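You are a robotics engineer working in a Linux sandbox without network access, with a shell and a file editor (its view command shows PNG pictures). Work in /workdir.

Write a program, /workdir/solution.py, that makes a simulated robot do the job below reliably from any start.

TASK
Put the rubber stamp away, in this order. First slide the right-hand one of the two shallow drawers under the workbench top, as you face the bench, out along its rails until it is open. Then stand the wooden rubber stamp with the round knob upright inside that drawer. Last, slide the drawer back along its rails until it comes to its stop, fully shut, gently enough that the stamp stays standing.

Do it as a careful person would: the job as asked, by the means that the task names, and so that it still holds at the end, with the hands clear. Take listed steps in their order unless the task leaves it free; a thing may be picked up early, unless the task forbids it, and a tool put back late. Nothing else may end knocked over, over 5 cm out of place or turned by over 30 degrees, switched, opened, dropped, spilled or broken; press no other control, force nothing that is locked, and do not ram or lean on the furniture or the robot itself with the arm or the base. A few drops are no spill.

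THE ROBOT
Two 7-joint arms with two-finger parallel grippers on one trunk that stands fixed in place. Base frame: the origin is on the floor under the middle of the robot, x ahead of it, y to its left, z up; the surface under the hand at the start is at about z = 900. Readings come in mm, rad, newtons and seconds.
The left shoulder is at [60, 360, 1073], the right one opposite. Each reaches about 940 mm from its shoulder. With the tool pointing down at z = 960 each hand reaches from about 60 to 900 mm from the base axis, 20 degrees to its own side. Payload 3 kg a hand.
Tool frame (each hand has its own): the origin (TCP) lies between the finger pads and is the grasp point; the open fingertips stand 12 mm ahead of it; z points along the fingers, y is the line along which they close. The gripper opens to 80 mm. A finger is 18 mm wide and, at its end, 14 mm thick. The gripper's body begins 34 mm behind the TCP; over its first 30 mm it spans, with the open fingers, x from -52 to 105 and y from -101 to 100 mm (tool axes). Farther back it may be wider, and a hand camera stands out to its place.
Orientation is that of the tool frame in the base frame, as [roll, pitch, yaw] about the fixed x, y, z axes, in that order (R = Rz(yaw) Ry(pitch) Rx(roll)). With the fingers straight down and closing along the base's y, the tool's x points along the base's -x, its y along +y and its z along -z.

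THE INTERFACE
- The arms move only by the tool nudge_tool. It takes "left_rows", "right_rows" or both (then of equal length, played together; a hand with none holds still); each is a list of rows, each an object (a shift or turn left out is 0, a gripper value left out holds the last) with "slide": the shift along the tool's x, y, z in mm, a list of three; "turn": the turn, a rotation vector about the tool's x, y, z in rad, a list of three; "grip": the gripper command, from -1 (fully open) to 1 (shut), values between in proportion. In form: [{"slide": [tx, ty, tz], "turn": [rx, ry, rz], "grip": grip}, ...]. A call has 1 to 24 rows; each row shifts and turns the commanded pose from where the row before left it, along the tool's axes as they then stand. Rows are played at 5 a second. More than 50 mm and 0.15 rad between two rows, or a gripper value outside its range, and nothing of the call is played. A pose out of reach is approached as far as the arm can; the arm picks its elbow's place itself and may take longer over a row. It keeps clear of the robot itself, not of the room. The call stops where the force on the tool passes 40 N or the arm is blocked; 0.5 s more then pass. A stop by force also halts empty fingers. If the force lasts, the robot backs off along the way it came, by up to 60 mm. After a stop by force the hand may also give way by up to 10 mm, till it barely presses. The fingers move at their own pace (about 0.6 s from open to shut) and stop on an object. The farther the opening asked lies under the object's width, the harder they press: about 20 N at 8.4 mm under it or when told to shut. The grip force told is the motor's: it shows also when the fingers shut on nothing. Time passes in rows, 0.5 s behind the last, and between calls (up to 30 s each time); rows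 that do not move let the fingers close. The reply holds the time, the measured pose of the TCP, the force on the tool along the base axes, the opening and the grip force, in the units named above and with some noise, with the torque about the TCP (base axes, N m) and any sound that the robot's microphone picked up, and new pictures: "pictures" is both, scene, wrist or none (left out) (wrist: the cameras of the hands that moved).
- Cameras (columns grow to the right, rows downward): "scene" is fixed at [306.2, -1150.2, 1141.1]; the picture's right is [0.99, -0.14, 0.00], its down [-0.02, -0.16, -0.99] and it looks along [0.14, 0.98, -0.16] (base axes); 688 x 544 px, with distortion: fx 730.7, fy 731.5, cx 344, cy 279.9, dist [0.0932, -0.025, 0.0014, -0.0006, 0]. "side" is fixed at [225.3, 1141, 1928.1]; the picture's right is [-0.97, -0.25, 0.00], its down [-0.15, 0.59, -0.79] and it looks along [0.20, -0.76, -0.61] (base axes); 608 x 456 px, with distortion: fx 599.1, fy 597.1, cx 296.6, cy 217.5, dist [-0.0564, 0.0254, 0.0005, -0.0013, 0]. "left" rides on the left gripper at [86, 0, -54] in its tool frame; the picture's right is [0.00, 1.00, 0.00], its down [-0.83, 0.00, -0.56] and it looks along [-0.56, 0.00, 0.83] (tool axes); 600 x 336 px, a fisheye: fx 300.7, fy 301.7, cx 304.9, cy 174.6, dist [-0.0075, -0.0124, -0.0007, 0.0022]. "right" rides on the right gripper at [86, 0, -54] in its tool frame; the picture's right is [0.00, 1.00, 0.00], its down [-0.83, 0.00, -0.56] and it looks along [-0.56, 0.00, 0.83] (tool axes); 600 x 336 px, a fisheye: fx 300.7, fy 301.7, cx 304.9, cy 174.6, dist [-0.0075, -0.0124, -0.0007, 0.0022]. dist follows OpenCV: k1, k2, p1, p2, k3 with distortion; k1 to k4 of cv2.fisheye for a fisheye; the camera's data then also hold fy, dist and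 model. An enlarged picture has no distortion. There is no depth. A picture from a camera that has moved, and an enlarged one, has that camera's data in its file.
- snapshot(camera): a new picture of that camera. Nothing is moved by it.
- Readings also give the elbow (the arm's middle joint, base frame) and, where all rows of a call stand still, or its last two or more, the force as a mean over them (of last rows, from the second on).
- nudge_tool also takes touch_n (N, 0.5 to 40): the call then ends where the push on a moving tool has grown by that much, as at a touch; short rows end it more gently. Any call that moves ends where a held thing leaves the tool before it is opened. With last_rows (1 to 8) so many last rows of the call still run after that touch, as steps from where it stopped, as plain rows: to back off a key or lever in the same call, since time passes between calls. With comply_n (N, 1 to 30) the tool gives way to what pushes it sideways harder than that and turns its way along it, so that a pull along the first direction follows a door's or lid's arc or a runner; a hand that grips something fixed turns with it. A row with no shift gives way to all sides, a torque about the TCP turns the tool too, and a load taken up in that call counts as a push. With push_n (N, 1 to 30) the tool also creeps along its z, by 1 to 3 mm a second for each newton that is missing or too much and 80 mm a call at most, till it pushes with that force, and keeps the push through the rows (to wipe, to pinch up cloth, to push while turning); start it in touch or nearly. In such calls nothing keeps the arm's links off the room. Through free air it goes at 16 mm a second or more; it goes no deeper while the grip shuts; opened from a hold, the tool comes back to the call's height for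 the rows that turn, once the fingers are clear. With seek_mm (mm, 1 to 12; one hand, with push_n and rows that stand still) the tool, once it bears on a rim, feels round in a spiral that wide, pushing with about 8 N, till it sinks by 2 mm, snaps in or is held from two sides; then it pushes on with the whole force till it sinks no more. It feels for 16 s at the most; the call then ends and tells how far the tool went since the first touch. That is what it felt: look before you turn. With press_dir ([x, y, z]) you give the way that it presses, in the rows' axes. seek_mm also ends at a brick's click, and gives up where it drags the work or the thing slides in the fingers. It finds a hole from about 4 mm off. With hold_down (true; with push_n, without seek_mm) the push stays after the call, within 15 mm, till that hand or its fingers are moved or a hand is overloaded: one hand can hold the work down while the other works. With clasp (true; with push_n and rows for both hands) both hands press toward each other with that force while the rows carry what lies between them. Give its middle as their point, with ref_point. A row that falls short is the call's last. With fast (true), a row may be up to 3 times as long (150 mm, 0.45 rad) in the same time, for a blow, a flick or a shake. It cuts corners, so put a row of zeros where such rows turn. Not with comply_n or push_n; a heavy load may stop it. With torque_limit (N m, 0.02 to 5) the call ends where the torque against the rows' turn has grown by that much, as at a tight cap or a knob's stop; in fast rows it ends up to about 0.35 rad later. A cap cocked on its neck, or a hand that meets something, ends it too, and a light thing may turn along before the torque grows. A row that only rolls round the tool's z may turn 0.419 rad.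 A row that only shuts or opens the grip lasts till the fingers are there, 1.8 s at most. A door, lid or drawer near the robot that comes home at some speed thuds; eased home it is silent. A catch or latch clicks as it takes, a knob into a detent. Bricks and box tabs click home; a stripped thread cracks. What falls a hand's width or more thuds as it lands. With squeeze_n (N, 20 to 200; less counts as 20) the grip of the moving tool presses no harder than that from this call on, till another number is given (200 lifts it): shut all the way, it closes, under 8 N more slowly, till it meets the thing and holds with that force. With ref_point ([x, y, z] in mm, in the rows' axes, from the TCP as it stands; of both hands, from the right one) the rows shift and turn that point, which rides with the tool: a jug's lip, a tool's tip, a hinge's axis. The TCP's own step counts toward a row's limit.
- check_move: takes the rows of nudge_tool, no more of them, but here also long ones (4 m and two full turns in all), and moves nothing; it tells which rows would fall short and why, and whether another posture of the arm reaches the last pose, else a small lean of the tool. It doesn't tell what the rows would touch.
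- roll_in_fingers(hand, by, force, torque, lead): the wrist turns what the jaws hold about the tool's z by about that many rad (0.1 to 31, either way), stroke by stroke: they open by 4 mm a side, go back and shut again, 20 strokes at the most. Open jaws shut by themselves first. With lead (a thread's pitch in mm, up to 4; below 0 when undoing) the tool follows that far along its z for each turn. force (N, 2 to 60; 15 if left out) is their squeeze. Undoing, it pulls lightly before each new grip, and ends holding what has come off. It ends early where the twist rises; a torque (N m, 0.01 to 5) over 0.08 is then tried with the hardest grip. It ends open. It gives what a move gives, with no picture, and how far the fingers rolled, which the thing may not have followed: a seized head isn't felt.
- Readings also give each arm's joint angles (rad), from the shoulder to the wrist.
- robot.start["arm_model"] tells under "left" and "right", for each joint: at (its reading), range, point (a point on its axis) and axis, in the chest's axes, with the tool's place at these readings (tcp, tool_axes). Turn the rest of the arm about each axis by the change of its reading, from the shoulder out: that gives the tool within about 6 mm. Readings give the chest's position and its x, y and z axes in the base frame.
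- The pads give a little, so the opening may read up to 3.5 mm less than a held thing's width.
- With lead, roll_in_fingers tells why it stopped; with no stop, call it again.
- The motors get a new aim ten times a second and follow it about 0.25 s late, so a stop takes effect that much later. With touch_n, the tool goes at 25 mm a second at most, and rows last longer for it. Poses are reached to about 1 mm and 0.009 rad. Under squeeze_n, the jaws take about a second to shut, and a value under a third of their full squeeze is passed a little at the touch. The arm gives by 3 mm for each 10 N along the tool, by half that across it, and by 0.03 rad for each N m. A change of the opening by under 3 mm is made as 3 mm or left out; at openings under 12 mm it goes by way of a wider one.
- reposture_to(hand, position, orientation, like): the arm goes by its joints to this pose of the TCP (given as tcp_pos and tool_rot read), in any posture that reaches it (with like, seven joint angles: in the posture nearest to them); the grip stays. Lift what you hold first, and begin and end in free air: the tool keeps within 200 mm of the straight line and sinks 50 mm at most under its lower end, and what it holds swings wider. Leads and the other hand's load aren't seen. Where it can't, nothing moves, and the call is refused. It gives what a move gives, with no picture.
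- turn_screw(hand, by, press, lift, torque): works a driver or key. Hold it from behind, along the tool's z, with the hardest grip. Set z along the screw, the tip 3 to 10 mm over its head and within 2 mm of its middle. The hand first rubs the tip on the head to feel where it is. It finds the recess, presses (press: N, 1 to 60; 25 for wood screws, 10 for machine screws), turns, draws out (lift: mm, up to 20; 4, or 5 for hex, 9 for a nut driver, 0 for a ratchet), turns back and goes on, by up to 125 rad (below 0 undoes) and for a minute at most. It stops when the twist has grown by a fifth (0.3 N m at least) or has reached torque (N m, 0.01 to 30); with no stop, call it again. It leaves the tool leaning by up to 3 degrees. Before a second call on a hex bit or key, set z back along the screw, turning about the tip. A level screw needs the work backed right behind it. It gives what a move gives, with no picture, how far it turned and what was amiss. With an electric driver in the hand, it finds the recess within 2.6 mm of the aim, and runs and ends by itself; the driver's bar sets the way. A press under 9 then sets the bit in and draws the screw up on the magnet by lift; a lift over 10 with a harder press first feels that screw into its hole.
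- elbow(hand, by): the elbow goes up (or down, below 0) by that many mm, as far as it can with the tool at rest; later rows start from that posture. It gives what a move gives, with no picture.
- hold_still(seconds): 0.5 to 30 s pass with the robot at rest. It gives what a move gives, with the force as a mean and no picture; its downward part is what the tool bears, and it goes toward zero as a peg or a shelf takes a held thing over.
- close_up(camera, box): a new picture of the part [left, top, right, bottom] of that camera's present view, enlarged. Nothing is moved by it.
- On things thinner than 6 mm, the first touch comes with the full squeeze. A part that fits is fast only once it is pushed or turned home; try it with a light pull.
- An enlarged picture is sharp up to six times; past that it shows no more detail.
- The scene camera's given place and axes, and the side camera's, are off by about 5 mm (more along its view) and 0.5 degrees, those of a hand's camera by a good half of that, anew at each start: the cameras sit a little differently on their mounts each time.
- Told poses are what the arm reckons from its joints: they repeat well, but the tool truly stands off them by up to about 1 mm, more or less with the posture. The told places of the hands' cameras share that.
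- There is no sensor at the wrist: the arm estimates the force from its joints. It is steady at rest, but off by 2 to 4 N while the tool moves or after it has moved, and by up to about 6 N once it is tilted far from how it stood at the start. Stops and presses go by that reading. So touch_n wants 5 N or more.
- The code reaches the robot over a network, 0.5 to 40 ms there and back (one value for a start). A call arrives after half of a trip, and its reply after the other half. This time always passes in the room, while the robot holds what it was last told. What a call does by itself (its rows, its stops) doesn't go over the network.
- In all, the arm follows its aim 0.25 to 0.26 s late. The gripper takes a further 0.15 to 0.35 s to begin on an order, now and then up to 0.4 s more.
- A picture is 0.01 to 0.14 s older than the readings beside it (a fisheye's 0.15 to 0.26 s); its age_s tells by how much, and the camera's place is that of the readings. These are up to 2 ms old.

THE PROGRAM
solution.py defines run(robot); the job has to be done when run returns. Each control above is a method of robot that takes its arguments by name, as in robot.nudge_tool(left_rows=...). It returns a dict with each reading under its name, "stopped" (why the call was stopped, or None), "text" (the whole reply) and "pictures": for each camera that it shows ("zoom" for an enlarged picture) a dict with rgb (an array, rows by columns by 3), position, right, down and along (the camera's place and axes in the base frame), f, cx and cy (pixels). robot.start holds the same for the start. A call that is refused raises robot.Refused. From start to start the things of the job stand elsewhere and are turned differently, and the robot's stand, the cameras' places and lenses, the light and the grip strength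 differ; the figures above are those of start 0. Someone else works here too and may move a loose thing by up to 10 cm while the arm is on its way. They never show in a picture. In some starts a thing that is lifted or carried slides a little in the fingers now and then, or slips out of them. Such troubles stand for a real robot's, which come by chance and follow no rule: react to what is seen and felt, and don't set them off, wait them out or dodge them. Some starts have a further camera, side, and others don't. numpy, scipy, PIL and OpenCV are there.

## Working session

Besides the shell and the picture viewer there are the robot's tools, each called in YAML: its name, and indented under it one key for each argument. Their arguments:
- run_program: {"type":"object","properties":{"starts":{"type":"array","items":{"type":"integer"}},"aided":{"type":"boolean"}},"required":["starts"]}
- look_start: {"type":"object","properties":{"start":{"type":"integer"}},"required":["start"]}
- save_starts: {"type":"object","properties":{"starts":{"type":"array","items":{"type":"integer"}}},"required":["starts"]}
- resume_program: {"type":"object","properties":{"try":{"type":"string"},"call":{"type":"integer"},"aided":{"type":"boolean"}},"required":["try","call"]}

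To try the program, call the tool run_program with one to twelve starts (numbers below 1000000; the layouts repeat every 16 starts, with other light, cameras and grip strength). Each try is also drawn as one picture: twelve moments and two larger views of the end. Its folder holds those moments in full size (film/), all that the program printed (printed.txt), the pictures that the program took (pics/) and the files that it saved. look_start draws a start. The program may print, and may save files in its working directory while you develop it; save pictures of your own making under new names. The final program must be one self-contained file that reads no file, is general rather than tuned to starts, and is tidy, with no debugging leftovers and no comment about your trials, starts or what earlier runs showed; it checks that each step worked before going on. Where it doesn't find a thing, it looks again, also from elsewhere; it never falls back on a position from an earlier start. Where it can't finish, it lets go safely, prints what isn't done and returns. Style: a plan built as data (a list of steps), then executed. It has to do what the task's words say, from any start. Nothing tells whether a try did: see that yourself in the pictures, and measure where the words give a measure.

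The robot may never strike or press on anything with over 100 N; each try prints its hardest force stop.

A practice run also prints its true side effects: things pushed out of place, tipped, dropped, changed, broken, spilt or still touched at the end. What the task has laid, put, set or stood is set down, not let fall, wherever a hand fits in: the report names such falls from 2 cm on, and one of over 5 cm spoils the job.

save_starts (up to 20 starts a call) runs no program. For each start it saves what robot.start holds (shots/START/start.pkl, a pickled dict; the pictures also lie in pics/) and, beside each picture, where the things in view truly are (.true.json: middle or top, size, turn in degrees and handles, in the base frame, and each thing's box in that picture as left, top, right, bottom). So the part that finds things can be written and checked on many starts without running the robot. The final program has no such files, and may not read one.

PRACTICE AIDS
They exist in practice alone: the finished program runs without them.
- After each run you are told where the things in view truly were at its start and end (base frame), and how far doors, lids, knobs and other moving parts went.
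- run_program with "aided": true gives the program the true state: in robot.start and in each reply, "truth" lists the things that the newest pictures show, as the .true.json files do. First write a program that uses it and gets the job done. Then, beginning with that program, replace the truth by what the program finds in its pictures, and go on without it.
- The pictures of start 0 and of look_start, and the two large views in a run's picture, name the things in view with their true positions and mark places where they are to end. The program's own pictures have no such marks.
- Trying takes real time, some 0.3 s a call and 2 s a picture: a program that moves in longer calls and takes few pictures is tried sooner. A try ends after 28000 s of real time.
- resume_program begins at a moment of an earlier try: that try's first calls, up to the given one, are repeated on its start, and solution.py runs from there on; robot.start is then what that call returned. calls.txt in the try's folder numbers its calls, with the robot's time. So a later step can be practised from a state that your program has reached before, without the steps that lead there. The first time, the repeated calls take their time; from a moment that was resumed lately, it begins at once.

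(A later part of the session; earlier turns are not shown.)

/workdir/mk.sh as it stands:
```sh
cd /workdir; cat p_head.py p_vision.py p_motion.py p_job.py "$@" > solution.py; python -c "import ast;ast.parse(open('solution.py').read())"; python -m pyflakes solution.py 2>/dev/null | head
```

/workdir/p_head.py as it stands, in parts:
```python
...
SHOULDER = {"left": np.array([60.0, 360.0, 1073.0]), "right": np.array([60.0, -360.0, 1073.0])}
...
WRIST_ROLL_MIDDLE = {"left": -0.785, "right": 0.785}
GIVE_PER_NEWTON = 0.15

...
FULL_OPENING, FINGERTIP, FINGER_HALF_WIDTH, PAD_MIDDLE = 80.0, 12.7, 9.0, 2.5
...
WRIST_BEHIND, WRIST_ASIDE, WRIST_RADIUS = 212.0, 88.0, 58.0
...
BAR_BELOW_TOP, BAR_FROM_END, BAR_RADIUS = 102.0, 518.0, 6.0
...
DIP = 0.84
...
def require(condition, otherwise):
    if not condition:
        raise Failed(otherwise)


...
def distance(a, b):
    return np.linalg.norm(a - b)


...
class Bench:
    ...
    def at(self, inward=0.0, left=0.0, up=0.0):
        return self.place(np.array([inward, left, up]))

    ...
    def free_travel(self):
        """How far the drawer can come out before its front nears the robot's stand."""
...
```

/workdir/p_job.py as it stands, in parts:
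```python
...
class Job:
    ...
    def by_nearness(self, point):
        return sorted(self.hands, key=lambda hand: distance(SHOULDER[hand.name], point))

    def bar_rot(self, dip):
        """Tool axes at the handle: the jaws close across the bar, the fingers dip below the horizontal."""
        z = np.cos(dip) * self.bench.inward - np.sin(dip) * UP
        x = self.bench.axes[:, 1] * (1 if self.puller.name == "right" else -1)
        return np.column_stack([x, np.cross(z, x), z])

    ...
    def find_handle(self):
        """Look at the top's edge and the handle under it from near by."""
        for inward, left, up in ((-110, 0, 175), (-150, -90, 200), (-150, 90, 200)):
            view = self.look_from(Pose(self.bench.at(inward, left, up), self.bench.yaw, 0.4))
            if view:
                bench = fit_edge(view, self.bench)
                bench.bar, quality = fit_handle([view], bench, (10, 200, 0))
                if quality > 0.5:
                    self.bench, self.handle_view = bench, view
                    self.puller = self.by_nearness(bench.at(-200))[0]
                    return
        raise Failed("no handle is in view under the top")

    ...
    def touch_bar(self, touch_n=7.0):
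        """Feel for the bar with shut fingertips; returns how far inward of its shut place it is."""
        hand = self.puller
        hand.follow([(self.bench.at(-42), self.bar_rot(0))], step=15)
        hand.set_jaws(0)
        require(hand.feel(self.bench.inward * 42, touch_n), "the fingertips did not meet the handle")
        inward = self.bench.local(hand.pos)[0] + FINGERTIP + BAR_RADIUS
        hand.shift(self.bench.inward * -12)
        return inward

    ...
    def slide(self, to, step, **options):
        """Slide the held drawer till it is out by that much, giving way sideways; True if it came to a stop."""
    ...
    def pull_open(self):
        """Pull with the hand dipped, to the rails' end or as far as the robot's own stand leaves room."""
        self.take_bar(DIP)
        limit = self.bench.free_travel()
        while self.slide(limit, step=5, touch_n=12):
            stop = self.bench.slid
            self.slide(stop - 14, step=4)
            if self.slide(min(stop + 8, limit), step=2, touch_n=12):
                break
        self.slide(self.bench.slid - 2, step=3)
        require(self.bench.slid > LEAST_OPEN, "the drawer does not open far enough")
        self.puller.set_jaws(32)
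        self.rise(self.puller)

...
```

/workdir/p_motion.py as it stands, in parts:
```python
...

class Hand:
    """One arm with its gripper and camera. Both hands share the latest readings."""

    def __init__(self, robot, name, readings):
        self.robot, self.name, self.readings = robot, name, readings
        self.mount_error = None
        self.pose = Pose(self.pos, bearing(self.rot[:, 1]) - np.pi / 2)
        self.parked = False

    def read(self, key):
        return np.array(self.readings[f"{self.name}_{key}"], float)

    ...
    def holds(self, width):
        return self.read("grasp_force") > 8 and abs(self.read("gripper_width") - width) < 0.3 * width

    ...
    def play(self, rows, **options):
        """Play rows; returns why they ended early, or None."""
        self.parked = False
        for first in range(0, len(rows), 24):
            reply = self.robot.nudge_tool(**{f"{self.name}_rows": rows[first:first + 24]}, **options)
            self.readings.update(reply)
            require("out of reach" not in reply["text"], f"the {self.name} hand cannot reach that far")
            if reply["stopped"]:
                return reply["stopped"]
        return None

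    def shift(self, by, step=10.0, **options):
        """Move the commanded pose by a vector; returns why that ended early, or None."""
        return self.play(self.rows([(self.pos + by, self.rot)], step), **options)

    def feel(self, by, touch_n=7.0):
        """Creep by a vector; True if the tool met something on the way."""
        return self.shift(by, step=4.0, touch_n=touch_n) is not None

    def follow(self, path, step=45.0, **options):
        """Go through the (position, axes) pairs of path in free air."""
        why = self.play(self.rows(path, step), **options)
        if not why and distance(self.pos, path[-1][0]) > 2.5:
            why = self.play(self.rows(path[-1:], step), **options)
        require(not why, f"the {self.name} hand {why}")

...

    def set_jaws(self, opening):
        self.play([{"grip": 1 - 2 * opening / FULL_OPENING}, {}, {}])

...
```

```bash
cd /workdir && sed -n 24,50p runs/011_start36/log.txt | cut -c1-260 | sed -e 's/q=\[[^]]*\]//' ; grep -A14 "^check_stamp" runs/011_start36/log.txt | cut -c1-100
```

```text
    . 33 nudge l t=42.4 p=[633.5, 95.4, 797.6] F=[3.0, -1.6, 3.0] w=32.0 g=0.1  
    . 34 nudge l t=43.5 p=[633.4, 95.4, 798.5] F=[3.2, -3.1, 3.1] w=32.0 g=0.2  
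    . 35 nudge l t=45.4 p=[664.8, 96.4, 797.8] F=[0.9, -1.4, 2.1] w=32.0 g=0.1  
    . 36 nudge l t=46.9 p=[665.0, 96.0, 798.6] F=[0.3, -2.2, 4.3] w=11.2 g=29.0  
    . 37 nudge l t=49.8 p=[643.9, 96.2, 798.5] F=[6.1, -2.3, 2.4] w=11.2 g=28.3  
    . 38 nudge l t=52.0 p=[554.5, 96.1, 798.6] F=[5.6, -1.5, 5.4] w=11.2 g=29.3  
ease_off_catch [31-38] ok bar=[663.9, 96.0, 798.0] yaw=0.21 slid=108.4
    . 39 nudge l t=53.5 p=[552.9, 96.3, 797.4] F=[2.1, -1.8, 3.1] w=32.4 g=0.1  
    . 40 nudge l t=55.4 p=[553.2, 95.3, 800.6] F=[-0.6, 0.7, 0.8] w=32.4 g=0.2  
    . 41 nudge l t=56.9 p=[552.5, 95.5, 799.8] F=[-2.2, 0.1, 1.6] w=11.9 g=29.1  
    . 42 nudge l t=60.4 p=[481.6, 95.3, 799.9] F=[6.4, -1.1, 2.4] w=11.9 g=28.3  
    . 43 nudge l t=63.9 p=[407.4, 95.3, 800.0] F=[5.4, -2.3, 1.3] w=11.9 g=29.0  
    . 44 nudge l t=67.4 p=[333.8, 95.6, 799.9] F=[6.9, 4.7, 1.4] w=11.9 g=28.6  
    . 45 nudge l t=70.9 p=[258.8, 95.3, 799.9] F=[6.7, 7.4, 0.9] w=11.9 g=29.5  
    . 46 nudge l t=72.4 p=[247.8, 95.2, 799.8] F=[1.0, 1.8, 2.5] w=11.9 g=29.3  ['stopped in row 5 (left hand): the force on the tool changed by as much as was asked; the commanded pose now lies on the ']
    . 47 nudge l t=73.7 p=[258.9, 95.3, 800.1] F=[-4.7, 3.6, 0.9] w=11.9 g=29.0  
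    . 48 nudge l t=75.3 p=[254.6, 95.5, 800.1] F=[-4.4, 5.3, 3.4] w=11.9 g=29.0  ['stopped in row 6 (left hand): the force on the tool changed by as much as was asked; the commanded pose now lies on the ']
    . 49 nudge l t=76.0 p=[256.7, 95.3, 799.9] F=[-4.6, 5.5, 2.9] w=11.9 g=29.1  
    . 50 nudge l t=77.9 p=[256.7, 95.2, 799.9] F=[0.9, -0.6, 2.0] w=31.7 g=0.0  
    . 51 nudge l t=80.6 p=[496.1, 98.2, 1069.0] F=[-0.7, -1.3, 2.2] w=31.7 g=0.0  
    . 52 nudge l t=81.3 p=[493.3, 95.2, 1068.1] F=[1.1, 0.6, 2.0] w=31.7 g=0.0  
    . 53 repos l t=87.1 p=[494.0, 95.3, 1067.9] F=[0.0, -0.8, -0.6] w=31.7 g=0.0  
    . 54 nudge l t=88.8 p=[494.0, 95.3, 1067.9] F=[-0.3, -0.5, -0.9] w=79.9 g=0.1  
pull_open [38-54] ok bar=[663.9, 96.0, 798.0] yaw=0.21 slid=405.5
    . 56 nudge l t=90.1 p=[571.1, 95.6, 1138.7] F=[-1.1, -0.9, -0.4] w=79.9 g=0.1  
  fit 58 mid=[839.8, 274.5, 939.0] tilt=0 q=0.78 | true ([846.0, 276.0, 939.0], 0) err=[5.8, -1.5, -2.1]
find_stamp [54-58] ok 
check_stamp [76-83] ok 
    . 84 nudge l t=128.0 p=[494.4, 95.4, 1097.5] F=[-0.4, 0.1, -0.8] w=79.9 g=0.1 q=[0.4, -0.1, 0.2,
    . 85 nudge l t=129.7 p=[494.6, 95.4, 1098.0] F=[0.4, 0.1, -0.5] w=32.0 g=0.0 q=[0.4, -0.1, 0.2, 
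    . 86 repos l t=135.4 p=[493.9, 95.2, 1067.6] F=[-1.9, -1.9, 1.7] w=32.0 g=0.0 q=[0.8, -0.3, -0.2
    . 87 nudge l t=136.5 p=[493.9, 95.3, 1067.6] F=[-1.9, -1.9, 1.7] w=32.0 g=0.0 q=[0.8, -0.3, -0.2
    . 88 nudge l t=139.2 p=[233.1, 94.4, 826.3] F=[-1.4, -0.4, 0.7] w=32.0 g=0.1 q=[0.8, 0.0, 0.3, 2
    . 89 nudge l t=141.3 p=[256.5, 95.0, 799.8] F=[-1.4, -1.3, 1.4] w=32.0 g=0.1 q=[0.8, 0.1, 0.3, 2
    . 90 nudge l t=142.8 p=[256.5, 94.9, 799.8] F=[-0.9, -1.2, 2.4] w=11.9 g=28.9 q=[0.8, 0.1, 0.3, 
    . 91 nudge l t=144.7 p=[328.5, 95.3, 800.0] F=[-3.7, -7.0, 2.2] w=11.9 g=28.8 q=[0.7, 0.2, 0.2, 
    . 92 nudge l t=146.6 p=[402.5, 95.2, 799.9] F=[-2.9, -5.4, 2.0] w=11.9 g=28.6 q=[0.6, 0.3, 0.1, 
    . 93 nudge l t=148.5 p=[475.5, 95.0, 799.9] F=[-4.0, -9.5, -0.8] w=11.9 g=29.1 q=[0.6, 0.4, 0.0,
    . 94 nudge l t=150.4 p=[548.7, 95.3, 800.1] F=[-3.5, -9.3, -0.3] w=11.9 g=28.7 q=[0.5, 0.5, -0.0
push_in [83-94] ok bar=[663.9, 96.0, 798.0] yaw=0.21 slid=113.5
    . 95 nudge l t=152.3 p=[548.7, 95.3, 800.1] F=[0.8, -2.5, 1.8] w=31.7 g=0.1 q=[0.5, 0.5, -0.0, 2
    . 96 nudge l t=154.2 p=[551.3, 98.6, 800.4] F=[0.6, -0.5, 2.4] w=31.7 g=0.0 q=[0.7, 0.7, -0.0, 2
```

```bash
cd /workdir && cat > sub.py <<'E'
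def sub(f,a,b):
    s=open(f).read(); assert s.count(a)==1,(f,a,s.count(a)); open(f,'w').write(s.replace(a,b))
E
python - <<'E'
from sub import sub
sub('p_job.py','''            self.slide(stop - 14, step=4)
            if self.slide(min(stop + 8, limit), step=2, touch_n=12):
                break
        self.slide(self.bench.slid - 2, step=3)
''','''            self.slide(min(stop + 5, limit), step=1.5)
            if self.bench.slid < stop + 2:
                self.slide(self.bench.slid - 5, step=2)
                break
''')
sub('p_job.py','''self.puller = self.by_nearness(bench.at(-200))[0]''','''self.puller = min(self.hands, key=self.strain)''')
sub('p_job.py','''    def bar_rot(self, dip):''','''    def strain(self, hand):
        """How far from half stretched an arm comes if it pulls the drawer out."""
        shut = self.bench.at(-WRIST_BEHIND)
        out = self.bench.at(-self.bench.free_travel() - WRIST_BEHIND * np.cos(DIP), 0, WRIST_BEHIND * np.sin(DIP))
        return max(abs(distance(wrist, SHOULDER[hand.name]) - HALF_STRETCHED) for wrist in (shut, out))

    def bar_rot(self, dip):''')
sub('p_job.py','''        hand.set_jaws(0)
        require(hand.holds(2 * BAR_RADIUS), "the fingers missed the handle")''','''        hand.set_jaws(20, 16.5, 13, 9.5, 0)
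        require(hand.holds(2 * BAR_RADIUS), "the fingers missed the handle")''')
sub('p_head.py','GIVE_PER_NEWTON = 0.15','HALF_STRETCHED, GIVE_PER_NEWTON = 490.0, 0.15')
sub('p_motion.py','''    def set_jaws(self, opening):
        self.play([{"grip": 1 - 2 * opening / FULL_OPENING}, {}, {}])''','''    def set_jaws(self, *openings):
        self.play([*({"grip": 1 - 2 * opening / FULL_OPENING} for opening in openings), {}, {}])''')
sub('p_motion.py','''            require("out of reach" not in reply["text"], f"the {self.name} hand cannot reach that far")
            if reply["stopped"]:
                return reply["stopped"]
''','''            if "out of reach" in reply["text"]:
                return OUT_OF_REACH
            if reply["stopped"]:
                return reply["stopped"].split(";")[0].split(": ", 1)[-1]
''')
sub('p_motion.py','''        return self.shift(by, step=4.0, touch_n=touch_n) is not None
''','''        why = self.shift(by, step=4.0, touch_n=touch_n)
        require(why != OUT_OF_REACH, why)
        return why is not None
''')
sub('p_motion.py','''require(not why, f"the {self.name} hand {why}")''','''require(not why, why)''')
sub('p_motion.py','''class Hand:''','''OUT_OF_REACH = "the arm cannot reach that far"


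class Hand:''')
E
sh mk.sh p_dev.py
```

```text
(no output)
```

run_program:
  starts: [37,38,40,41,44,45,46,47]
  aided: true

```text
start 37: the program ran to its end; ended at 207 s after 112 calls; force stops 0; side effects: none; picture: runs/012_start37/film.png
truly, at the start (base frame, mm): right dispatch bench drawer middle [845.0, 91.0, 778.0], slid to 0.0 (shut 0.0, open 415.0); rubber stamp middle [725.0, 88.0, 939.0], turned 86.0 degrees; stock card middle [738.0, 300.0, 900.0], turned -85.0 degrees; stock card middle [748.0, 460.0, 900.0], turned -90.0 degrees; desk fan vanes middle [901.0, -270.0, 1165.0], turned to 0.0 degrees (shut 0.0, open 180.0); desk fan speed dial middle [873.0, -270.0, 947.0], turned to 0.0 degrees (shut 0.0, open 120.0); boxed bulb middle [778.0, 620.0, 957.0], turned -77.0 degrees; ink pad middle [875.0, 210.0, 907.0], turned -90.0 degrees; desk fan middle [943.0, -270.0, 1099.0], turned -90.0 degrees
truly, at the end (base frame, mm): right dispatch bench drawer middle [845.0, 91.0, 778.0], slid to -0.0 (shut 0.0, open 415.0); rubber stamp middle [893.0, 91.0, 786.0], turned 75.0 degrees
truly, parts that move: right dispatch bench drawer slides from 0 (shut) to 415 (open) mm: 0 at the start, 0 to 415 on the way, -0 at the end; desk fan vanes turns from 0 (shut) to 180 (open) degrees: 0 at the start, 0 to 0 on the way, 0 at the end; desk fan speed dial turns from 0 (shut) to 120 (open) degrees: 0 at the start, 0 to 0 on the way, 0 at the end; ink pad lid turns from 0 (shut) to 180 (open) degrees: 180 at the start, 180 to 180 on the way, 180 at the end
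The stamp stands in the drawer and the drawer is shut.

start 38: the program ran to its end; ended at 206 s after 111 calls; force stops 0; side effects: none; picture: runs/012_start38/film.png
truly, at the start (base frame, mm): right dispatch bench drawer middle [745.0, 141.0, 778.0], slid to 0.0 (shut 0.0, open 415.0); rubber stamp middle [704.0, 122.0, 939.0], turned -122.0 degrees; stock card middle [638.0, 350.0, 900.0], turned -85.0 degrees; stock card middle [648.0, 510.0, 900.0], turned -90.0 degrees; desk fan vanes middle [801.0, -220.0, 1165.0], turned to 0.0 degrees (shut 0.0, open 180.0); desk fan speed dial middle [773.0, -220.0, 947.0], turned to 0.0 degrees (shut 0.0, open 120.0); boxed bulb middle [678.0, 670.0, 957.0], turned -77.0 degrees; desk fan middle [843.0, -220.0, 1099.0], turned -90.0 degrees; ink pad middle [832.0, 210.0, 907.0], turned -90.0 degrees; boxed bulb middle [648.0, 780.0, 957.0], turned -90.0 degrees
truly, at the end (base frame, mm): right dispatch bench drawer middle [745.0, 141.0, 778.0], slid to 0.0 (shut 0.0, open 415.0); rubber stamp middle [793.0, 123.0, 786.0], turned -138.0 degrees; stock card middle [638.0, 350.0, 900.0], turned -85.0 degrees; stock card middle [648.0, 510.0, 900.0], turned -90.0 degrees
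truly, parts that move: right dispatch bench drawer slides from 0 (shut) to 415 (open) mm: 0 at the start, 0 to 415 on the way, 0 at the end; desk fan vanes turns from 0 (shut) to 180 (open) degrees: 0 at the start, 0 to 0 on the way, 0 at the end; desk fan speed dial turns from 0 (shut) to 120 (open) degrees: 0 at the start, 0 to 0 on the way, 0 at the end; ink pad lid turns from 0 (shut) to 180 (open) degrees: 180 at the start, 180 to 180 on the way, 180 at the end; spray bottle trigger turns from 0 (shut) to 20 (open) degrees: -0 at the start, -0 to -0 on the way, -0 at the end
The stamp stands in the drawer and the drawer is shut.

start 40: the program ran to its end; ended at 224 s after 114 calls; force stops 0; side effects: none; picture: runs/012_start40/film.png
truly, at the start (base frame, mm): right dispatch bench drawer middle [745.0, 141.0, 778.0], slid to 0.0 (shut 0.0, open 415.0); rubber stamp middle [867.0, 366.0, 939.0], turned -29.0 degrees; desk fan vanes middle [801.0, -220.0, 1165.0], turned to 0.0 degrees (shut 0.0, open 180.0); desk fan speed dial middle [773.0, -220.0, 947.0], turned to 0.0 degrees (shut 0.0, open 120.0); desk fan middle [843.0, -220.0, 1099.0], turned -90.0 degrees; sponge middle [868.0, 70.0, 916.0]; stock card middle [648.0, 510.0, 900.0], turned -90.0 degrees; stock card middle [638.0, 350.0, 900.0], turned -85.0 degrees; boxed bulb middle [678.0, 670.0, 957.0], turned -77.0 degrees
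truly, at the end (base frame, mm): right dispatch bench drawer middle [745.0, 141.0, 778.0], slid to -0.0 (shut 0.0, open 415.0); rubber stamp middle [794.0, 291.0, 786.0], turned 16.0 degrees; stock card middle [638.0, 350.0, 900.0], turned -85.0 degrees; stock card middle [648.0, 510.0, 900.0], turned -90.0 degrees
truly, parts that move: right dispatch bench drawer slides from 0 (shut) to 415 (open) mm: 0 at the start, 0 to 415 on the way, -0 at the end; desk fan vanes turns from 0 (shut) to 180 (open) degrees: 0 at the start, 0 to 0 on the way, 0 at the end; desk fan speed dial turns from 0 (shut) to 120 (open) degrees: 0 at the start, 0 to 0 on the way, 0 at the end; right open carton flap turns from 0 (shut) to 150 (open) degrees: 118 at the start, 118 to 118 on the way, 118 at the end; ink pad lid turns from 0 (shut) to 180 (open) degrees: 180 at the start, 180 to 180 on the way, 180 at the end; front open carton flap turns from 0 (shut) to 150 (open) degrees: 135 at the start, 135 to 135 on the way, 135 at the end
The stamp stands in the drawer and the drawer is shut.

start 41: the program ran to its end; ended at 216 s after 116 calls; force stops 0; side effects: none; picture: runs/012_start41/film.png
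truly, at the start (base frame, mm): right dispatch bench drawer middle [795.0, 91.0, 778.0], slid to 0.0 (shut 0.0, open 415.0); rubber stamp middle [809.0, 33.0, 939.0], turned -177.0 degrees; stock card middle [688.0, 300.0, 900.0], turned -85.0 degrees; desk fan vanes middle [851.0, -270.0, 1165.0], turned to 0.0 degrees (shut 0.0, open 180.0); stock card middle [698.0, 460.0, 900.0], turned -90.0 degrees; ink pad middle [798.0, 210.0, 907.0], turned -90.0 degrees; desk fan speed dial middle [823.0, -270.0, 947.0], turned to 0.0 degrees (shut 0.0, open 120.0); desk fan middle [893.0, -270.0, 1099.0], turned -90.0 degrees; boxed bulb middle [728.0, 620.0, 957.0], turned -77.0 degrees; ink pad lid middle [870.0, 210.0, 902.0], turned to 180.0 degrees (shut 0.0, open 180.0)
truly, at the end (base frame, mm): right dispatch bench drawer middle [795.0, 91.0, 778.0], slid to 0.0 (shut 0.0, open 415.0); rubber stamp middle [842.0, 29.0, 786.0], turned 118.0 degrees
truly, parts that move: right dispatch bench drawer slides from 0 (shut) to 415 (open) mm: 0 at the start, 0 to 415 on the way, 0 at the end; desk fan vanes turns from 0 (shut) to 180 (open) degrees: 0 at the start, 0 to 0 on the way, 0 at the end; desk fan speed dial turns from 0 (shut) to 120 (open) degrees: 0 at the start, 0 to 0 on the way, 0 at the end; ink pad lid turns from 0 (shut) to 180 (open) degrees: 180 at the start, 180 to 180 on the way, 180 at the end; spray bottle trigger turns from 0 (shut) to 20 (open) degrees: -0 at the start, -0 to -0 on the way, -0 at the end
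The stamp stands in the drawer and the drawer is shut.

start 44: the program ran to its end; ended at 182 s after 108 calls; force stops 0; side effects: none; picture: runs/012_start44/film.png
truly, at the start (base frame, mm): right dispatch bench drawer middle [895.0, -9.0, 778.0], slid to 0.0 (shut 0.0, open 415.0); rubber stamp middle [757.0, -24.0, 939.0], turned -129.0 degrees; stock card middle [788.0, 200.0, 900.0], turned -85.0 degrees; stock card middle [798.0, 360.0, 900.0], turned -90.0 degrees; boxed bulb middle [828.0, 520.0, 957.0], turned -77.0 degrees
truly, at the end (base frame, mm): right dispatch bench drawer middle [895.0, -9.0, 778.0], slid to 0.0 (shut 0.0, open 415.0); rubber stamp middle [943.0, -25.0, 786.0], turned -155.0 degrees
truly, parts that move: right dispatch bench drawer slides from 0 (shut) to 415 (open) mm: 0 at the start, 0 to 415 on the way, 0 at the end; ink pad lid turns from 0 (shut) to 180 (open) degrees: 180 at the start, 180 to 180 on the way, 180 at the end; desk fan speed dial turns from 0 (shut) to 120 (open) degrees: 0 at the start, 0 to 0 on the way, 0 at the end; desk fan vanes turns from 0 (shut) to 180 (open) degrees: 0 at the start, 0 to 0 on the way, 0 at the end
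The stamp stands in the drawer and the drawer is shut.

start 45: the program ran to its end; ended at 212 s after 112 calls; force stops 0; side effects: none; picture: runs/012_start45/film.png
truly, at the start (base frame, mm): right dispatch bench drawer middle [845.0, 41.0, 778.0], slid to 0.0 (shut 0.0, open 415.0); rubber stamp middle [917.0, 277.0, 939.0], turned -76.0 degrees; stock card middle [748.0, 410.0, 900.0], turned -90.0 degrees; stock card middle [738.0, 250.0, 900.0], turned -85.0 degrees; desk fan vanes middle [901.0, -320.0, 1165.0], turned to 0.0 degrees (shut 0.0, open 180.0); desk fan speed dial middle [873.0, -320.0, 947.0], turned to 0.0 degrees (shut 0.0, open 120.0); boxed bulb middle [778.0, 570.0, 957.0], turned -77.0 degrees; desk fan middle [943.0, -320.0, 1099.0], turned -90.0 degrees; sponge middle [968.0, -30.0, 916.0]; boxed bulb middle [748.0, 680.0, 957.0], turned -90.0 degrees
truly, at the end (base frame, mm): right dispatch bench drawer middle [845.0, 41.0, 778.0], slid to 0.0 (shut 0.0, open 415.0); rubber stamp middle [890.0, 187.0, 786.0], turned -161.0 degrees
truly, parts that move: right dispatch bench drawer slides from 0 (shut) to 415 (open) mm: 0 at the start, 0 to 415 on the way, 0 at the end; desk fan vanes turns from 0 (shut) to 180 (open) degrees: 0 at the start, 0 to 0 on the way, 0 at the end; desk fan speed dial turns from 0 (shut) to 120 (open) degrees: 0 at the start, 0 to 0 on the way, 0 at the end; ink pad lid turns from 0 (shut) to 180 (open) degrees: 180 at the start, 180 to 180 on the way, 180 at the end; right open carton flap turns from 0 (shut) to 150 (open) degrees: 118 at the start, 118 to 118 on the way, 118 at the end; front open carton flap turns from 0 (shut) to 150 (open) degrees: 135 at the start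, 135 to 135 on the way, 135 at the end
The stamp stands in the drawer and the drawer is shut.

start 46: the program ran to its end; ended at 209 s after 110 calls; force stops 0; side effects: none; picture: runs/012_start46/film.png
truly, at the start (base frame, mm): right dispatch bench drawer middle [845.0, 91.0, 778.0], slid to 0.0 (shut 0.0, open 415.0); rubber stamp middle [864.0, 83.0, 939.0], turned 128.0 degrees; desk fan vanes middle [901.0, -270.0, 1165.0], turned to 0.0 degrees (shut 0.0, open 180.0); stock card middle [738.0, 300.0, 900.0], turned -85.0 degrees; desk fan speed dial middle [873.0, -270.0, 947.0], turned to 0.0 degrees (shut 0.0, open 120.0); desk fan middle [943.0, -270.0, 1099.0], turned -90.0 degrees; stock card middle [748.0, 460.0, 900.0], turned -90.0 degrees
truly, at the end (base frame, mm): right dispatch bench drawer middle [845.0, 91.0, 778.0], slid to 0.0 (shut 0.0, open 415.0); rubber stamp middle [892.0, 86.0, 786.0], turned 56.0 degrees
truly, parts that move: right dispatch bench drawer slides from 0 (shut) to 415 (open) mm: 0 at the start, 0 to 415 on the way, 0 at the end; desk fan vanes turns from 0 (shut) to 180 (open) degrees: 0 at the start, 0 to 0 on the way, 0 at the end; desk fan speed dial turns from 0 (shut) to 120 (open) degrees: 0 at the start, 0 to 0 on the way, 0 at the end; ink pad lid turns from 0 (shut) to 180 (open) degrees: 180 at the start, 180 to 180 on the way, 180 at the end; spray bottle trigger turns from 0 (shut) to 20 (open) degrees: -0 at the start, -0 to -0 on the way, -0 at the end
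The stamp stands in the drawer and the drawer is shut.

start 47: the program ran to its end; ended at 163 s after 108 calls; force stops 0; side effects: none; picture: runs/012_start47/film.png
truly, at the start (base frame, mm): right dispatch bench drawer middle [662.0, -533.0, 778.0], slid to 0.0 (shut 0.0, open 415.0); rubber stamp middle [486.0, -561.0, 939.0], turned 122.0 degrees; stock card middle [734.0, -310.0, 900.0], turned -130.0 degrees; stock card middle [854.0, -204.0, 900.0], turned -135.0 degrees
truly, at the end (base frame, mm): right dispatch bench drawer middle [662.0, -533.0, 778.0], slid to 0.0 (shut 0.0, open 415.0); rubber stamp middle [530.0, -601.0, 786.0], turned 102.0 degrees; desk fan vanes middle [446.0, -828.0, 1165.0], turned to 0.0 degrees (shut 0.0, open 180.0)
truly, parts that move: right dispatch bench drawer slides from 0 (shut) to 415 (open) mm: 0 at the start, 0 to 234.3 on the way, 0 at the end; desk fan vanes turns from 0 (shut) to 180 (open) degrees: 0 at the start, 0 to 0 on the way, 0 at the end; ink pad lid turns from 0 (shut) to 180 (open) degrees: 180 at the start, 180 to 180 on the way, 180 at the end; desk fan speed dial turns from 0 (shut) to 120 (open) degrees: 0 at the start, 0 to 0 on the way, 0 at the end; spray bottle trigger turns from 0 (shut) to 20 (open) degrees: -0 at the start, -0 to -0 on the way, -0 at the end
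The stamp stands in the drawer and the drawer is shut.
```

```bash
cd /workdir && ls -d runs/*start15 runs/*start31 runs/*start47; for r in runs/*start15; do echo == $r; grep -n -i "slid\|stop" $r/printed.txt | cut -c1-200 | head -14; done; grep -A12 "^ease_off" runs/012_start47/log.txt | cut -c1-150
```

```text
runs/002_start15
runs/005_start15
runs/008_start15
runs/010_start31
runs/012_start47
== runs/002_start15
== runs/005_start15
1: err[-0.2  0.6 -0.8] left t 3.4 p [399.8, 480.6, 1199.2] r [-3.138, 0.002, 3.141] F [0.6, -0.4, 1.4] T [0.01, 0.08, -0.17] w 80.0 g 0.1 q [0.234, -0.705, -0.421, 2.328, -0.265, 1.477, -0.07] STOP 
2: err[-0.39 -0.11 -0.7 ] right t 5.1 p [413.4, -284.9, 1127.3] r [-3.138, -0.002, 2.35] F [-0.7, 0.1, 0.2] T [-0.04, -0.23, 0.13] w 80.0 g 0.0 q [-0.173, -0.654, 0.319, 2.508, 0.199, 1.272, 0.815] ST
4:repost right t 9.9 p [434.4, -306.0, 947.8] r [2.093, 0.002, 0.785] F [0.0, -1.7, 0.4] T [0.3, -0.12, 0.44] w 80.0 g 0.0 q [0.496, -0.267, -0.028, 2.869, -1.545, 0.976, -2.206] STOP 
5: err[ 0.38  0.42 -0.5 ] right t 11.4 p [506.1, -376.3, 797.5] r [1.569, -0.002, 0.785] F [-3.4, -1.7, 0.1] T [0.11, -0.14, 0.75] w 0.0 g 30.8 q [0.524, 0.665, -0.096, 2.508, -1.911, 1.527, -1.522] S
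6: err[-12.6  13.8   0. ] right t 13.9 p [521.4, -391.2, 798.0] r [1.573, 0.0, 0.787] F [-2.8, -1.3, -0.4] T [-0.05, -0.07, 0.62] w 0.0 g 29.9 q [0.499, 0.67, -0.129, 2.487, -1.96, 1.499, -1.531] STOP
7: err[-0.14 -0.26 -0.1 ] right t 14.6 p [515.6, -385.8, 797.9] r [1.573, 0.0, 0.787] F [-1.6, -1.4, -0.6] T [0.17, -0.36, 0.6] w 0.0 g 31.0 q [0.51, 0.667, -0.119, 2.496, -1.944, 1.508, -1.527] STOP 
8:grip right t 16.4 p [515.6, -386.0, 797.9] r [1.573, 0.0, 0.787] F [-1.8, -1.2, -0.8] T [0.15, -0.39, 0.6] w 51.5 g 0.1 q [0.51, 0.667, -0.119, 2.496, -1.944, 1.508, -1.527] STOP 
9: err[-0.22  0.62  0.  ] right t 18.1 p [535.9, -406.5, 798.0] r [1.573, 0.0, 0.787] F [-2.5, -1.2, -0.6] T [0.08, -0.01, 0.67] w 51.5 g 0.0 q [0.478, 0.679, -0.161, 2.463, -2.007, 1.475, -1.534] STO
10:grip right t 19.8 p [536.5, -407.1, 798.4] r [1.571, 0.0, 0.787] F [-1.3, -3.1, 0.4] T [-0.02, -0.12, 0.67] w 11.2 g 39.7 q [0.476, 0.679, -0.162, 2.461, -2.009, 1.477, -1.534] STOP 
11: err[ 1.57 -1.57  0.  ] right t 20.5 p [536.3, -406.9, 798.4] r [1.571, 0.0, 0.787] F [2.9, -5.5, -0.1] T [0.05, 0.01, 0.75] w 11.2 g 38.8 q [0.478, 0.679, -0.162, 2.463, -2.009, 1.477, -1.534] STO
12: err[ 1.47 -1.37 -0.1 ] right t 21.2 p [536.0, -406.5, 798.3] r [1.571, 0.0, 0.787] F [6.9, -6.9, -0.1] T [0.03, 0.01, 0.68] w 11.2 g 39.2 q [0.478, 0.679, -0.161, 2.463, -2.007, 1.478, -1.534] STO
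13: err[ 1.17 -1.17  0.  ] right t 21.9 p [535.4, -405.9, 798.3] r [1.571, 0.0, 0.787] F [10.7, -8.9, -0.2] T [0.07, -0.01, 0.81] w 11.2 g 38.9 q [0.48, 0.677, -0.159, 2.464, -2.004, 1.478, -1.534] ST
14: err[ 1.37 -1.37  0.  ] right t 22.7 p [535.0, -405.5, 798.3] r [1.571, 0.0, 0.787] F [12.6, -12.3, -0.7] T [0.06, -0.03, 0.8] w 11.2 g 38.9 q [0.48, 0.677, -0.159, 2.466, -2.002, 1.48, -1.534] STO
15: err[-0.53  0.43 -0.1 ] right t 23.4 p [532.7, -403.3, 798.2] r [1.571, 0.0, 0.786] F [11.4, -11.5, -1.3] T [0.02, -0.19, 0.85] w 11.2 g 38.7 q [0.485, 0.677, -0.155, 2.468, -1.995, 1.484, -1.534] 
== runs/008_start15
1:poke       right t=20.9 p=[521.0, -391.6, 798.1] F=[-3.5, -0.2, -0.4] w=0.0 g=30.1 q=[0.3, 0.7, 0.0, 2.5, -2.0, 1.6, -1.6] ['stopped in row 6 (right hand): the force on the tool changed by as much a
3:slide      right t=27.6 p=[535.4, -407.2, 798.3] F=[3.1, -6.0, -0.5] w=11.2 g=39.5 q=[0.3, 0.7, -0.0, 2.5, -2.1, 1.6, -1.6] 
4:slide      right t=28.7 p=[534.6, -406.4, 798.3] F=[9.8, -9.4, -1.0] w=11.2 g=39.2 q=[0.3, 0.7, -0.0, 2.5, -2.0, 1.6, -1.6] 
5:slide      right t=29.8 p=[533.8, -405.4, 798.4] F=[15.0, -12.4, -1.3] w=11.2 g=38.8 q=[0.3, 0.7, -0.0, 2.5, -2.0, 1.6, -1.6] 
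6:slide      right t=31.0 p=[529.3, -401.0, 798.3] F=[10.5, -10.6, 0.3] w=11.2 g=38.8 q=[0.3, 0.7, -0.0, 2.5, -2.0, 1.6, -1.6] 
7:slide      right t=32.1 p=[524.8, -396.6, 798.4] F=[5.0, -7.4, 0.0] w=11.2 g=39.4 q=[0.3, 0.7, -0.0, 2.5, -2.0, 1.6, -1.6] 
8:slide      right t=34.2 p=[460.0, -331.4, 798.3] F=[1.4, -5.4, 0.0] w=11.2 g=39.0 q=[0.5, 0.7, 0.1, 2.6, -1.8, 1.7, -1.5] 
9:slide      right t=35.1 p=[445.6, -317.3, 797.7] F=[2.8, -4.0, -1.6] w=11.2 g=38.6 q=[0.4, 0.5, 0.2, 2.7, -1.8, 1.4, -1.6] 
10:slide      right t=36.3 p=[432.0, -303.6, 798.2] F=[0.3, -5.4, 0.5] w=11.6 g=38.6 q=[0.3, 0.3, 0.2, 2.7, -1.8, 1.0, -1.7] 
11:slide      right t=37.4 p=[418.2, -289.3, 799.4] F=[0.6, -5.0, 2.9] w=11.7 g=38.7 q=[0.2, 0.2, 0.2, 2.7, -1.8, 0.7, -1.9] 
12:slide      right t=40.9 p=[365.8, -236.9, 799.6] F=[3.3, -4.6, 1.7] w=11.6 g=38.9 q=[0.3, 0.2, 0.3, 2.8, -1.6, 0.8, -1.9] 
27:down       right t=72.9 p=[362.6, -436.2, 808.3] F=[-1.7, -0.2, -0.3] w=29.4 g=38.9 q=[-0.2, 0.1, -0.0, 2.8, 0.3, 0.5, 0.3] ['stopped in row 9 (right hand): the force on the tool changed by as much
32:slide      right t=96.6 p=[389.9, -260.5, 800.1] F=[-5.0, 3.3, 0.5] w=11.6 g=38.8 q=[0.4, 0.2, 0.1, 2.8, -1.7, 0.7, -1.9] 
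33:slide      right t=97.7 p=[413.4, -284.4, 799.9] F=[-5.4, 0.8, -0.1] w=11.6 g=39.4 q=[0.3, 0.2, 0.0, 2.7, -1.7, 0.7, -1.9] 
ease_off_catch [30-38] ok bar=[532.7, -406.1, 798.0] yaw=-45.40 slid=110.1
    . 39 nudge r t=53.0 p=[453.4, -327.1, 798.7] F=[1.2, -3.6, 4.8] w=32.2 g=0.1 q=[0.5, 0.6, 0.1, 2.6, -1.8, 1.6, -1.5] 
    . 40 nudge r t=54.8 p=[454.4, -325.6, 799.9] F=[0.8, -1.9, 2.7] w=32.2 g=0.1 q=[0.2, 0.2, 0.0, 2.7, -1.9, 0.6, -1.9] 
    . 41 nudge r t=57.1 p=[453.9, -325.2, 799.4] F=[-1.7, -0.5, 2.7] w=11.8 g=24.5 q=[0.2, 0.2, 0.0, 2.7, -1.9, 0.6, -1.9] 
    . 42 nudge r t=60.2 p=[411.9, -283.2, 799.5] F=[3.3, -6.2, 2.6] w=11.8 g=23.6 q=[0.3, 0.2, 0.1, 2.7, -1.7, 0.7, -1.9] 
    . 43 nudge r t=63.4 p=[367.2, -238.7, 799.4] F=[6.1, -5.0, 2.9] w=11.8 g=23.7 q=[0.4, 0.2, 0.2, 2.8, -1.6, 0.7, -1.8] 
    . 44 nudge r t=65.3 p=[367.2, -238.7, 799.4] F=[1.4, -2.7, 2.8] w=31.8 g=0.1 q=[0.4, 0.2, 0.2, 2.8, -1.6, 0.7, -1.8] 
    . 45 nudge r t=67.6 p=[412.3, -282.8, 1068.8] F=[0.5, -0.8, 3.0] w=31.8 g=0.0 q=[0.4, -0.7, 0.0, 2.8, -0.9, 1.0, -3.0] 
    . 46 nudge r t=68.3 p=[413.9, -284.0, 1067.3] F=[0.7, -0.5, 2.9] w=31.8 g=0.0 q=[0.4, -0.7, 0.0, 2.8, -0.9, 0.9, -3.0] 
    . 47 repos r t=74.0 p=[413.8, -285.0, 1068.2] F=[-1.2, 0.8, 0.8] w=31.8 g=0.0 q=[-0.2, -0.6, 0.4, 2.6, 0.2, 1.1, 0.8] 
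    . 48 nudge r t=76.0 p=[413.8, -285.0, 1068.2] F=[-1.2, 0.8, 0.8] w=79.5 g=0.0 q=[-0.2, -0.6, 0.4, 2.6, 0.2, 1.1, 0.8] 
pull_open [38-48] ok bar=[532.7, -406.1, 798.0] yaw=-45.40 slid=233.8
    . 50 nudge r t=77.3 p=[466.3, -340.0, 1139.1] F=[-0.4, -0.3, 0.9] w=79.5 g=0.1 q=[-0.3, -0.7, 0.4, 2.5, 0.0, 1.0, 0.8] grep: runs/002_start15/printed.txt: No such file or directory
```

```bash
cd /workdir && sed -n '16,40p' runs/005_start15/printed.txt | cut -c1-330 | sed -e 's/r \[[^]]*\]//; s/T \[[^]]*\]//'; ls runs/012_start47/film
```

```text
 err[-1.13  1.33  0.3 ] right t 24.1 p [529.8, -400.2, 798.5]  F [9.5, -8.4, 0.1]  w 11.2 g 39.0 q [0.489, 0.675, -0.148, 2.473, -1.984, 1.489, -1.532] STOP 
 err[-0.73  0.43 -0.2 ] right t 24.9 p [527.3, -398.0, 798.3]  F [8.8, -8.3, -0.6]  w 11.2 g 38.7 q [0.494, 0.674, -0.145, 2.477, -1.977, 1.491, -1.532] STOP 
 err[-2.46  2.56  0.  ] right t 27.2 p [461.2, -331.8, 798.3]  F [2.1, -0.7, 0.3]  w 11.2 g 39.1 q [0.607, 0.649, -0.003, 2.555, -1.749, 1.581, -1.508] STOP 
 err[ 0.73 -0.73  0.8 ] right t 29.5 p [419.5, -290.1, 799.1]  F [5.1, -0.9, -0.3]  w 11.7 g 39.0 q [0.344, 0.197, 0.007, 2.733, -1.784, 0.668, -1.852] STOP 
 err[ 0.28 -0.08  0.1 ] right t 31.6 p [391.5, -261.9, 799.2]  F [4.5, -1.8, -1.8]  w 11.6 g 38.7 q [0.403, 0.175, 0.07, 2.772, -1.67, 0.705, -1.838] STOP 
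 err[-0.32  0.72 -0.1 ] right t 33.8 p [362.9, -232.9, 799.1]  F [6.8, 0.6, 1.4]  w 11.6 g 39.2 q [0.469, 0.161, 0.141, 2.798, -1.552, 0.74, -1.824] STOP 
 err[ 26.38 -26.58   0.2 ] right t 34.8 p [361.0, -231.2, 799.3]  F [2.5, -0.1, 1.4]  w 11.6 g 39.1 q [0.473, 0.161, 0.147, 2.798, -1.541, 0.745, -1.82] STOP stopped in row 2 (right hand): the force on the tool changed by as much as was asked; the 
 err[-1.57  1.27 -0.1 ] right t 35.8 p [366.5, -237.0, 799.2]  F [0.0, 5.7, -1.7]  w 11.6 g 38.5 q [0.459, 0.162, 0.133, 2.794, -1.567, 0.737, -1.824] STOP 
 err[ 0.36 -0.36  0.  ] right t 37.4 p [414.4, -284.9, 799.2]  F [-4.3, 2.8, 0.9]  w 11.6 g 39.2 q [0.347, 0.19, 0.021, 2.742, -1.766, 0.668, -1.85] STOP 
 err[-0.73  0.63 -0.7 ] right t 39.8 p [456.1, -326.7, 798.5]  F [-5.2, 2.9, -1.1]  w 11.3 g 39.2 q [0.606, 0.644, 0.017, 2.564, -1.74, 1.585, -1.506] STOP 
 err[-0.22  0.12 -0.1 ] right t 42.1 p [516.3, -387.0, 798.4]  F [-4.0, 1.1, -3.0]  w 11.3 g 38.8 q [0.508, 0.661, -0.122, 2.499, -1.95, 1.499, -1.529] STOP 
 err[-0.62  0.42 -0.1 ] right t 43.0 p [517.8, -388.7, 798.3]  F [-4.0, 3.2, -2.2]  w 11.3 g 38.6 q [0.506, 0.663, -0.126, 2.496, -1.955, 1.497, -1.529] STOP 
 err[ 0.78 -0.38 -0.1 ] right t 44.0 p [520.7, -391.2, 798.2]  F [-4.5, 3.0, -3.1]  w 11.3 g 39.3 q [0.501, 0.665, -0.133, 2.492, -1.963, 1.492, -1.531] STOP 
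 err[ 1.78 -1.98  0.1 ] right t 44.9 p [524.6, -395.3, 798.3]  F [-1.5, 1.7, -7.0]  w 11.3 g 38.9 q [0.496, 0.667, -0.14, 2.485, -1.976, 1.487, -1.532] STOP 
 err[ 1.18 -1.28  0.  ] right t 45.8 p [527.9, -398.7, 798.3]  F [0.5, -1.6, -8.9]  w 11.3 g 38.9 q [0.49, 0.668, -0.147, 2.48, -1.986, 1.482, -1.534] STOP 
 err[ 1.48 -1.38  0.1 ] right t 46.7 p [531.5, -402.2, 798.4]  F [4.3, -4.7, -9.8]  w 11.3 g 38.8 q [0.485, 0.67, -0.154, 2.473, -1.995, 1.477, -1.534] STOP 
 err[-1.42  1.32  0.1 ] right t 47.7 p [532.2, -403.0, 798.5]  F [1.8, -2.2, -9.3]  w 11.3 g 38.8 q [0.483, 0.672, -0.155, 2.471, -1.998, 1.475, -1.536] STOP 
 err[-1.62  1.62 -0.1 ] right t 48.6 p [532.7, -403.5, 798.4]  F [-2.7, -0.3, -4.4]  w 11.3 g 39.3 q [0.482, 0.672, -0.155, 2.47, -2.0, 1.475, -1.536] STOP 
     ['heard: click']
 err[-1.32  1.72 -0.1 ] right t 49.5 p [533.5, -403.9, 798.3]  F [-7.3, 2.5, -3.2]  w 11.3 g 39.0 q [0.482, 0.674, -0.157, 2.47, -2.002, 1.473, -1.536] STOP 
 err[-2.02  2.02  0.  ] right t 50.4 p [533.6, -404.0, 798.3]  F [-12.3, 7.6, -1.7]  w 11.3 g 38.6 q [0.482, 0.674, -0.157, 2.468, -2.002, 1.473, -1.536] STOP 
 err[-2.12  2.12  0.  ] right t 51.4 p [533.6, -404.0, 798.3]  F [-18.3, 11.1, -0.3]  w 11.3 g 38.9 q [0.482, 0.674, -0.159, 2.468, -2.002, 1.471, -1.536] STOP 
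 err[-2.12  2.12  0.  ] right t 52.3 p [533.6, -404.0, 798.3]  F [-24.8, 15.0, 0.4]  w 11.3 g 39.5 q [0.482, 0.674, -0.159, 2.468, -2.004, 1.47, -1.536] STOP 
grip right t 55.1 p [533.7, -404.0, 798.4]  F [-3.5, -0.3, -0.4]  w 80.0 g 0.0 q [0.482, 0.672, -0.159, 2.47, -2.002, 1.471, -1.536] STOP 
 err[ 7.77 -8.77  1.4 ] right t 56.0 p [484.9, -356.2, 799.8]  F [-3.1, -2.8, -1.7]  w 80.0 g 0.1 q [0.567, 0.644, -0.061, 2.543, -1.843, 1.539, -1.518] STOP 
00_0s.png
01_12s.png
02_29s.png
03_40s.png
04_52s.png
05_63s.png
06_87s.png
07_99s.png
08_112s.png
09_127s.png
10_153s.png
11_163s.png
```

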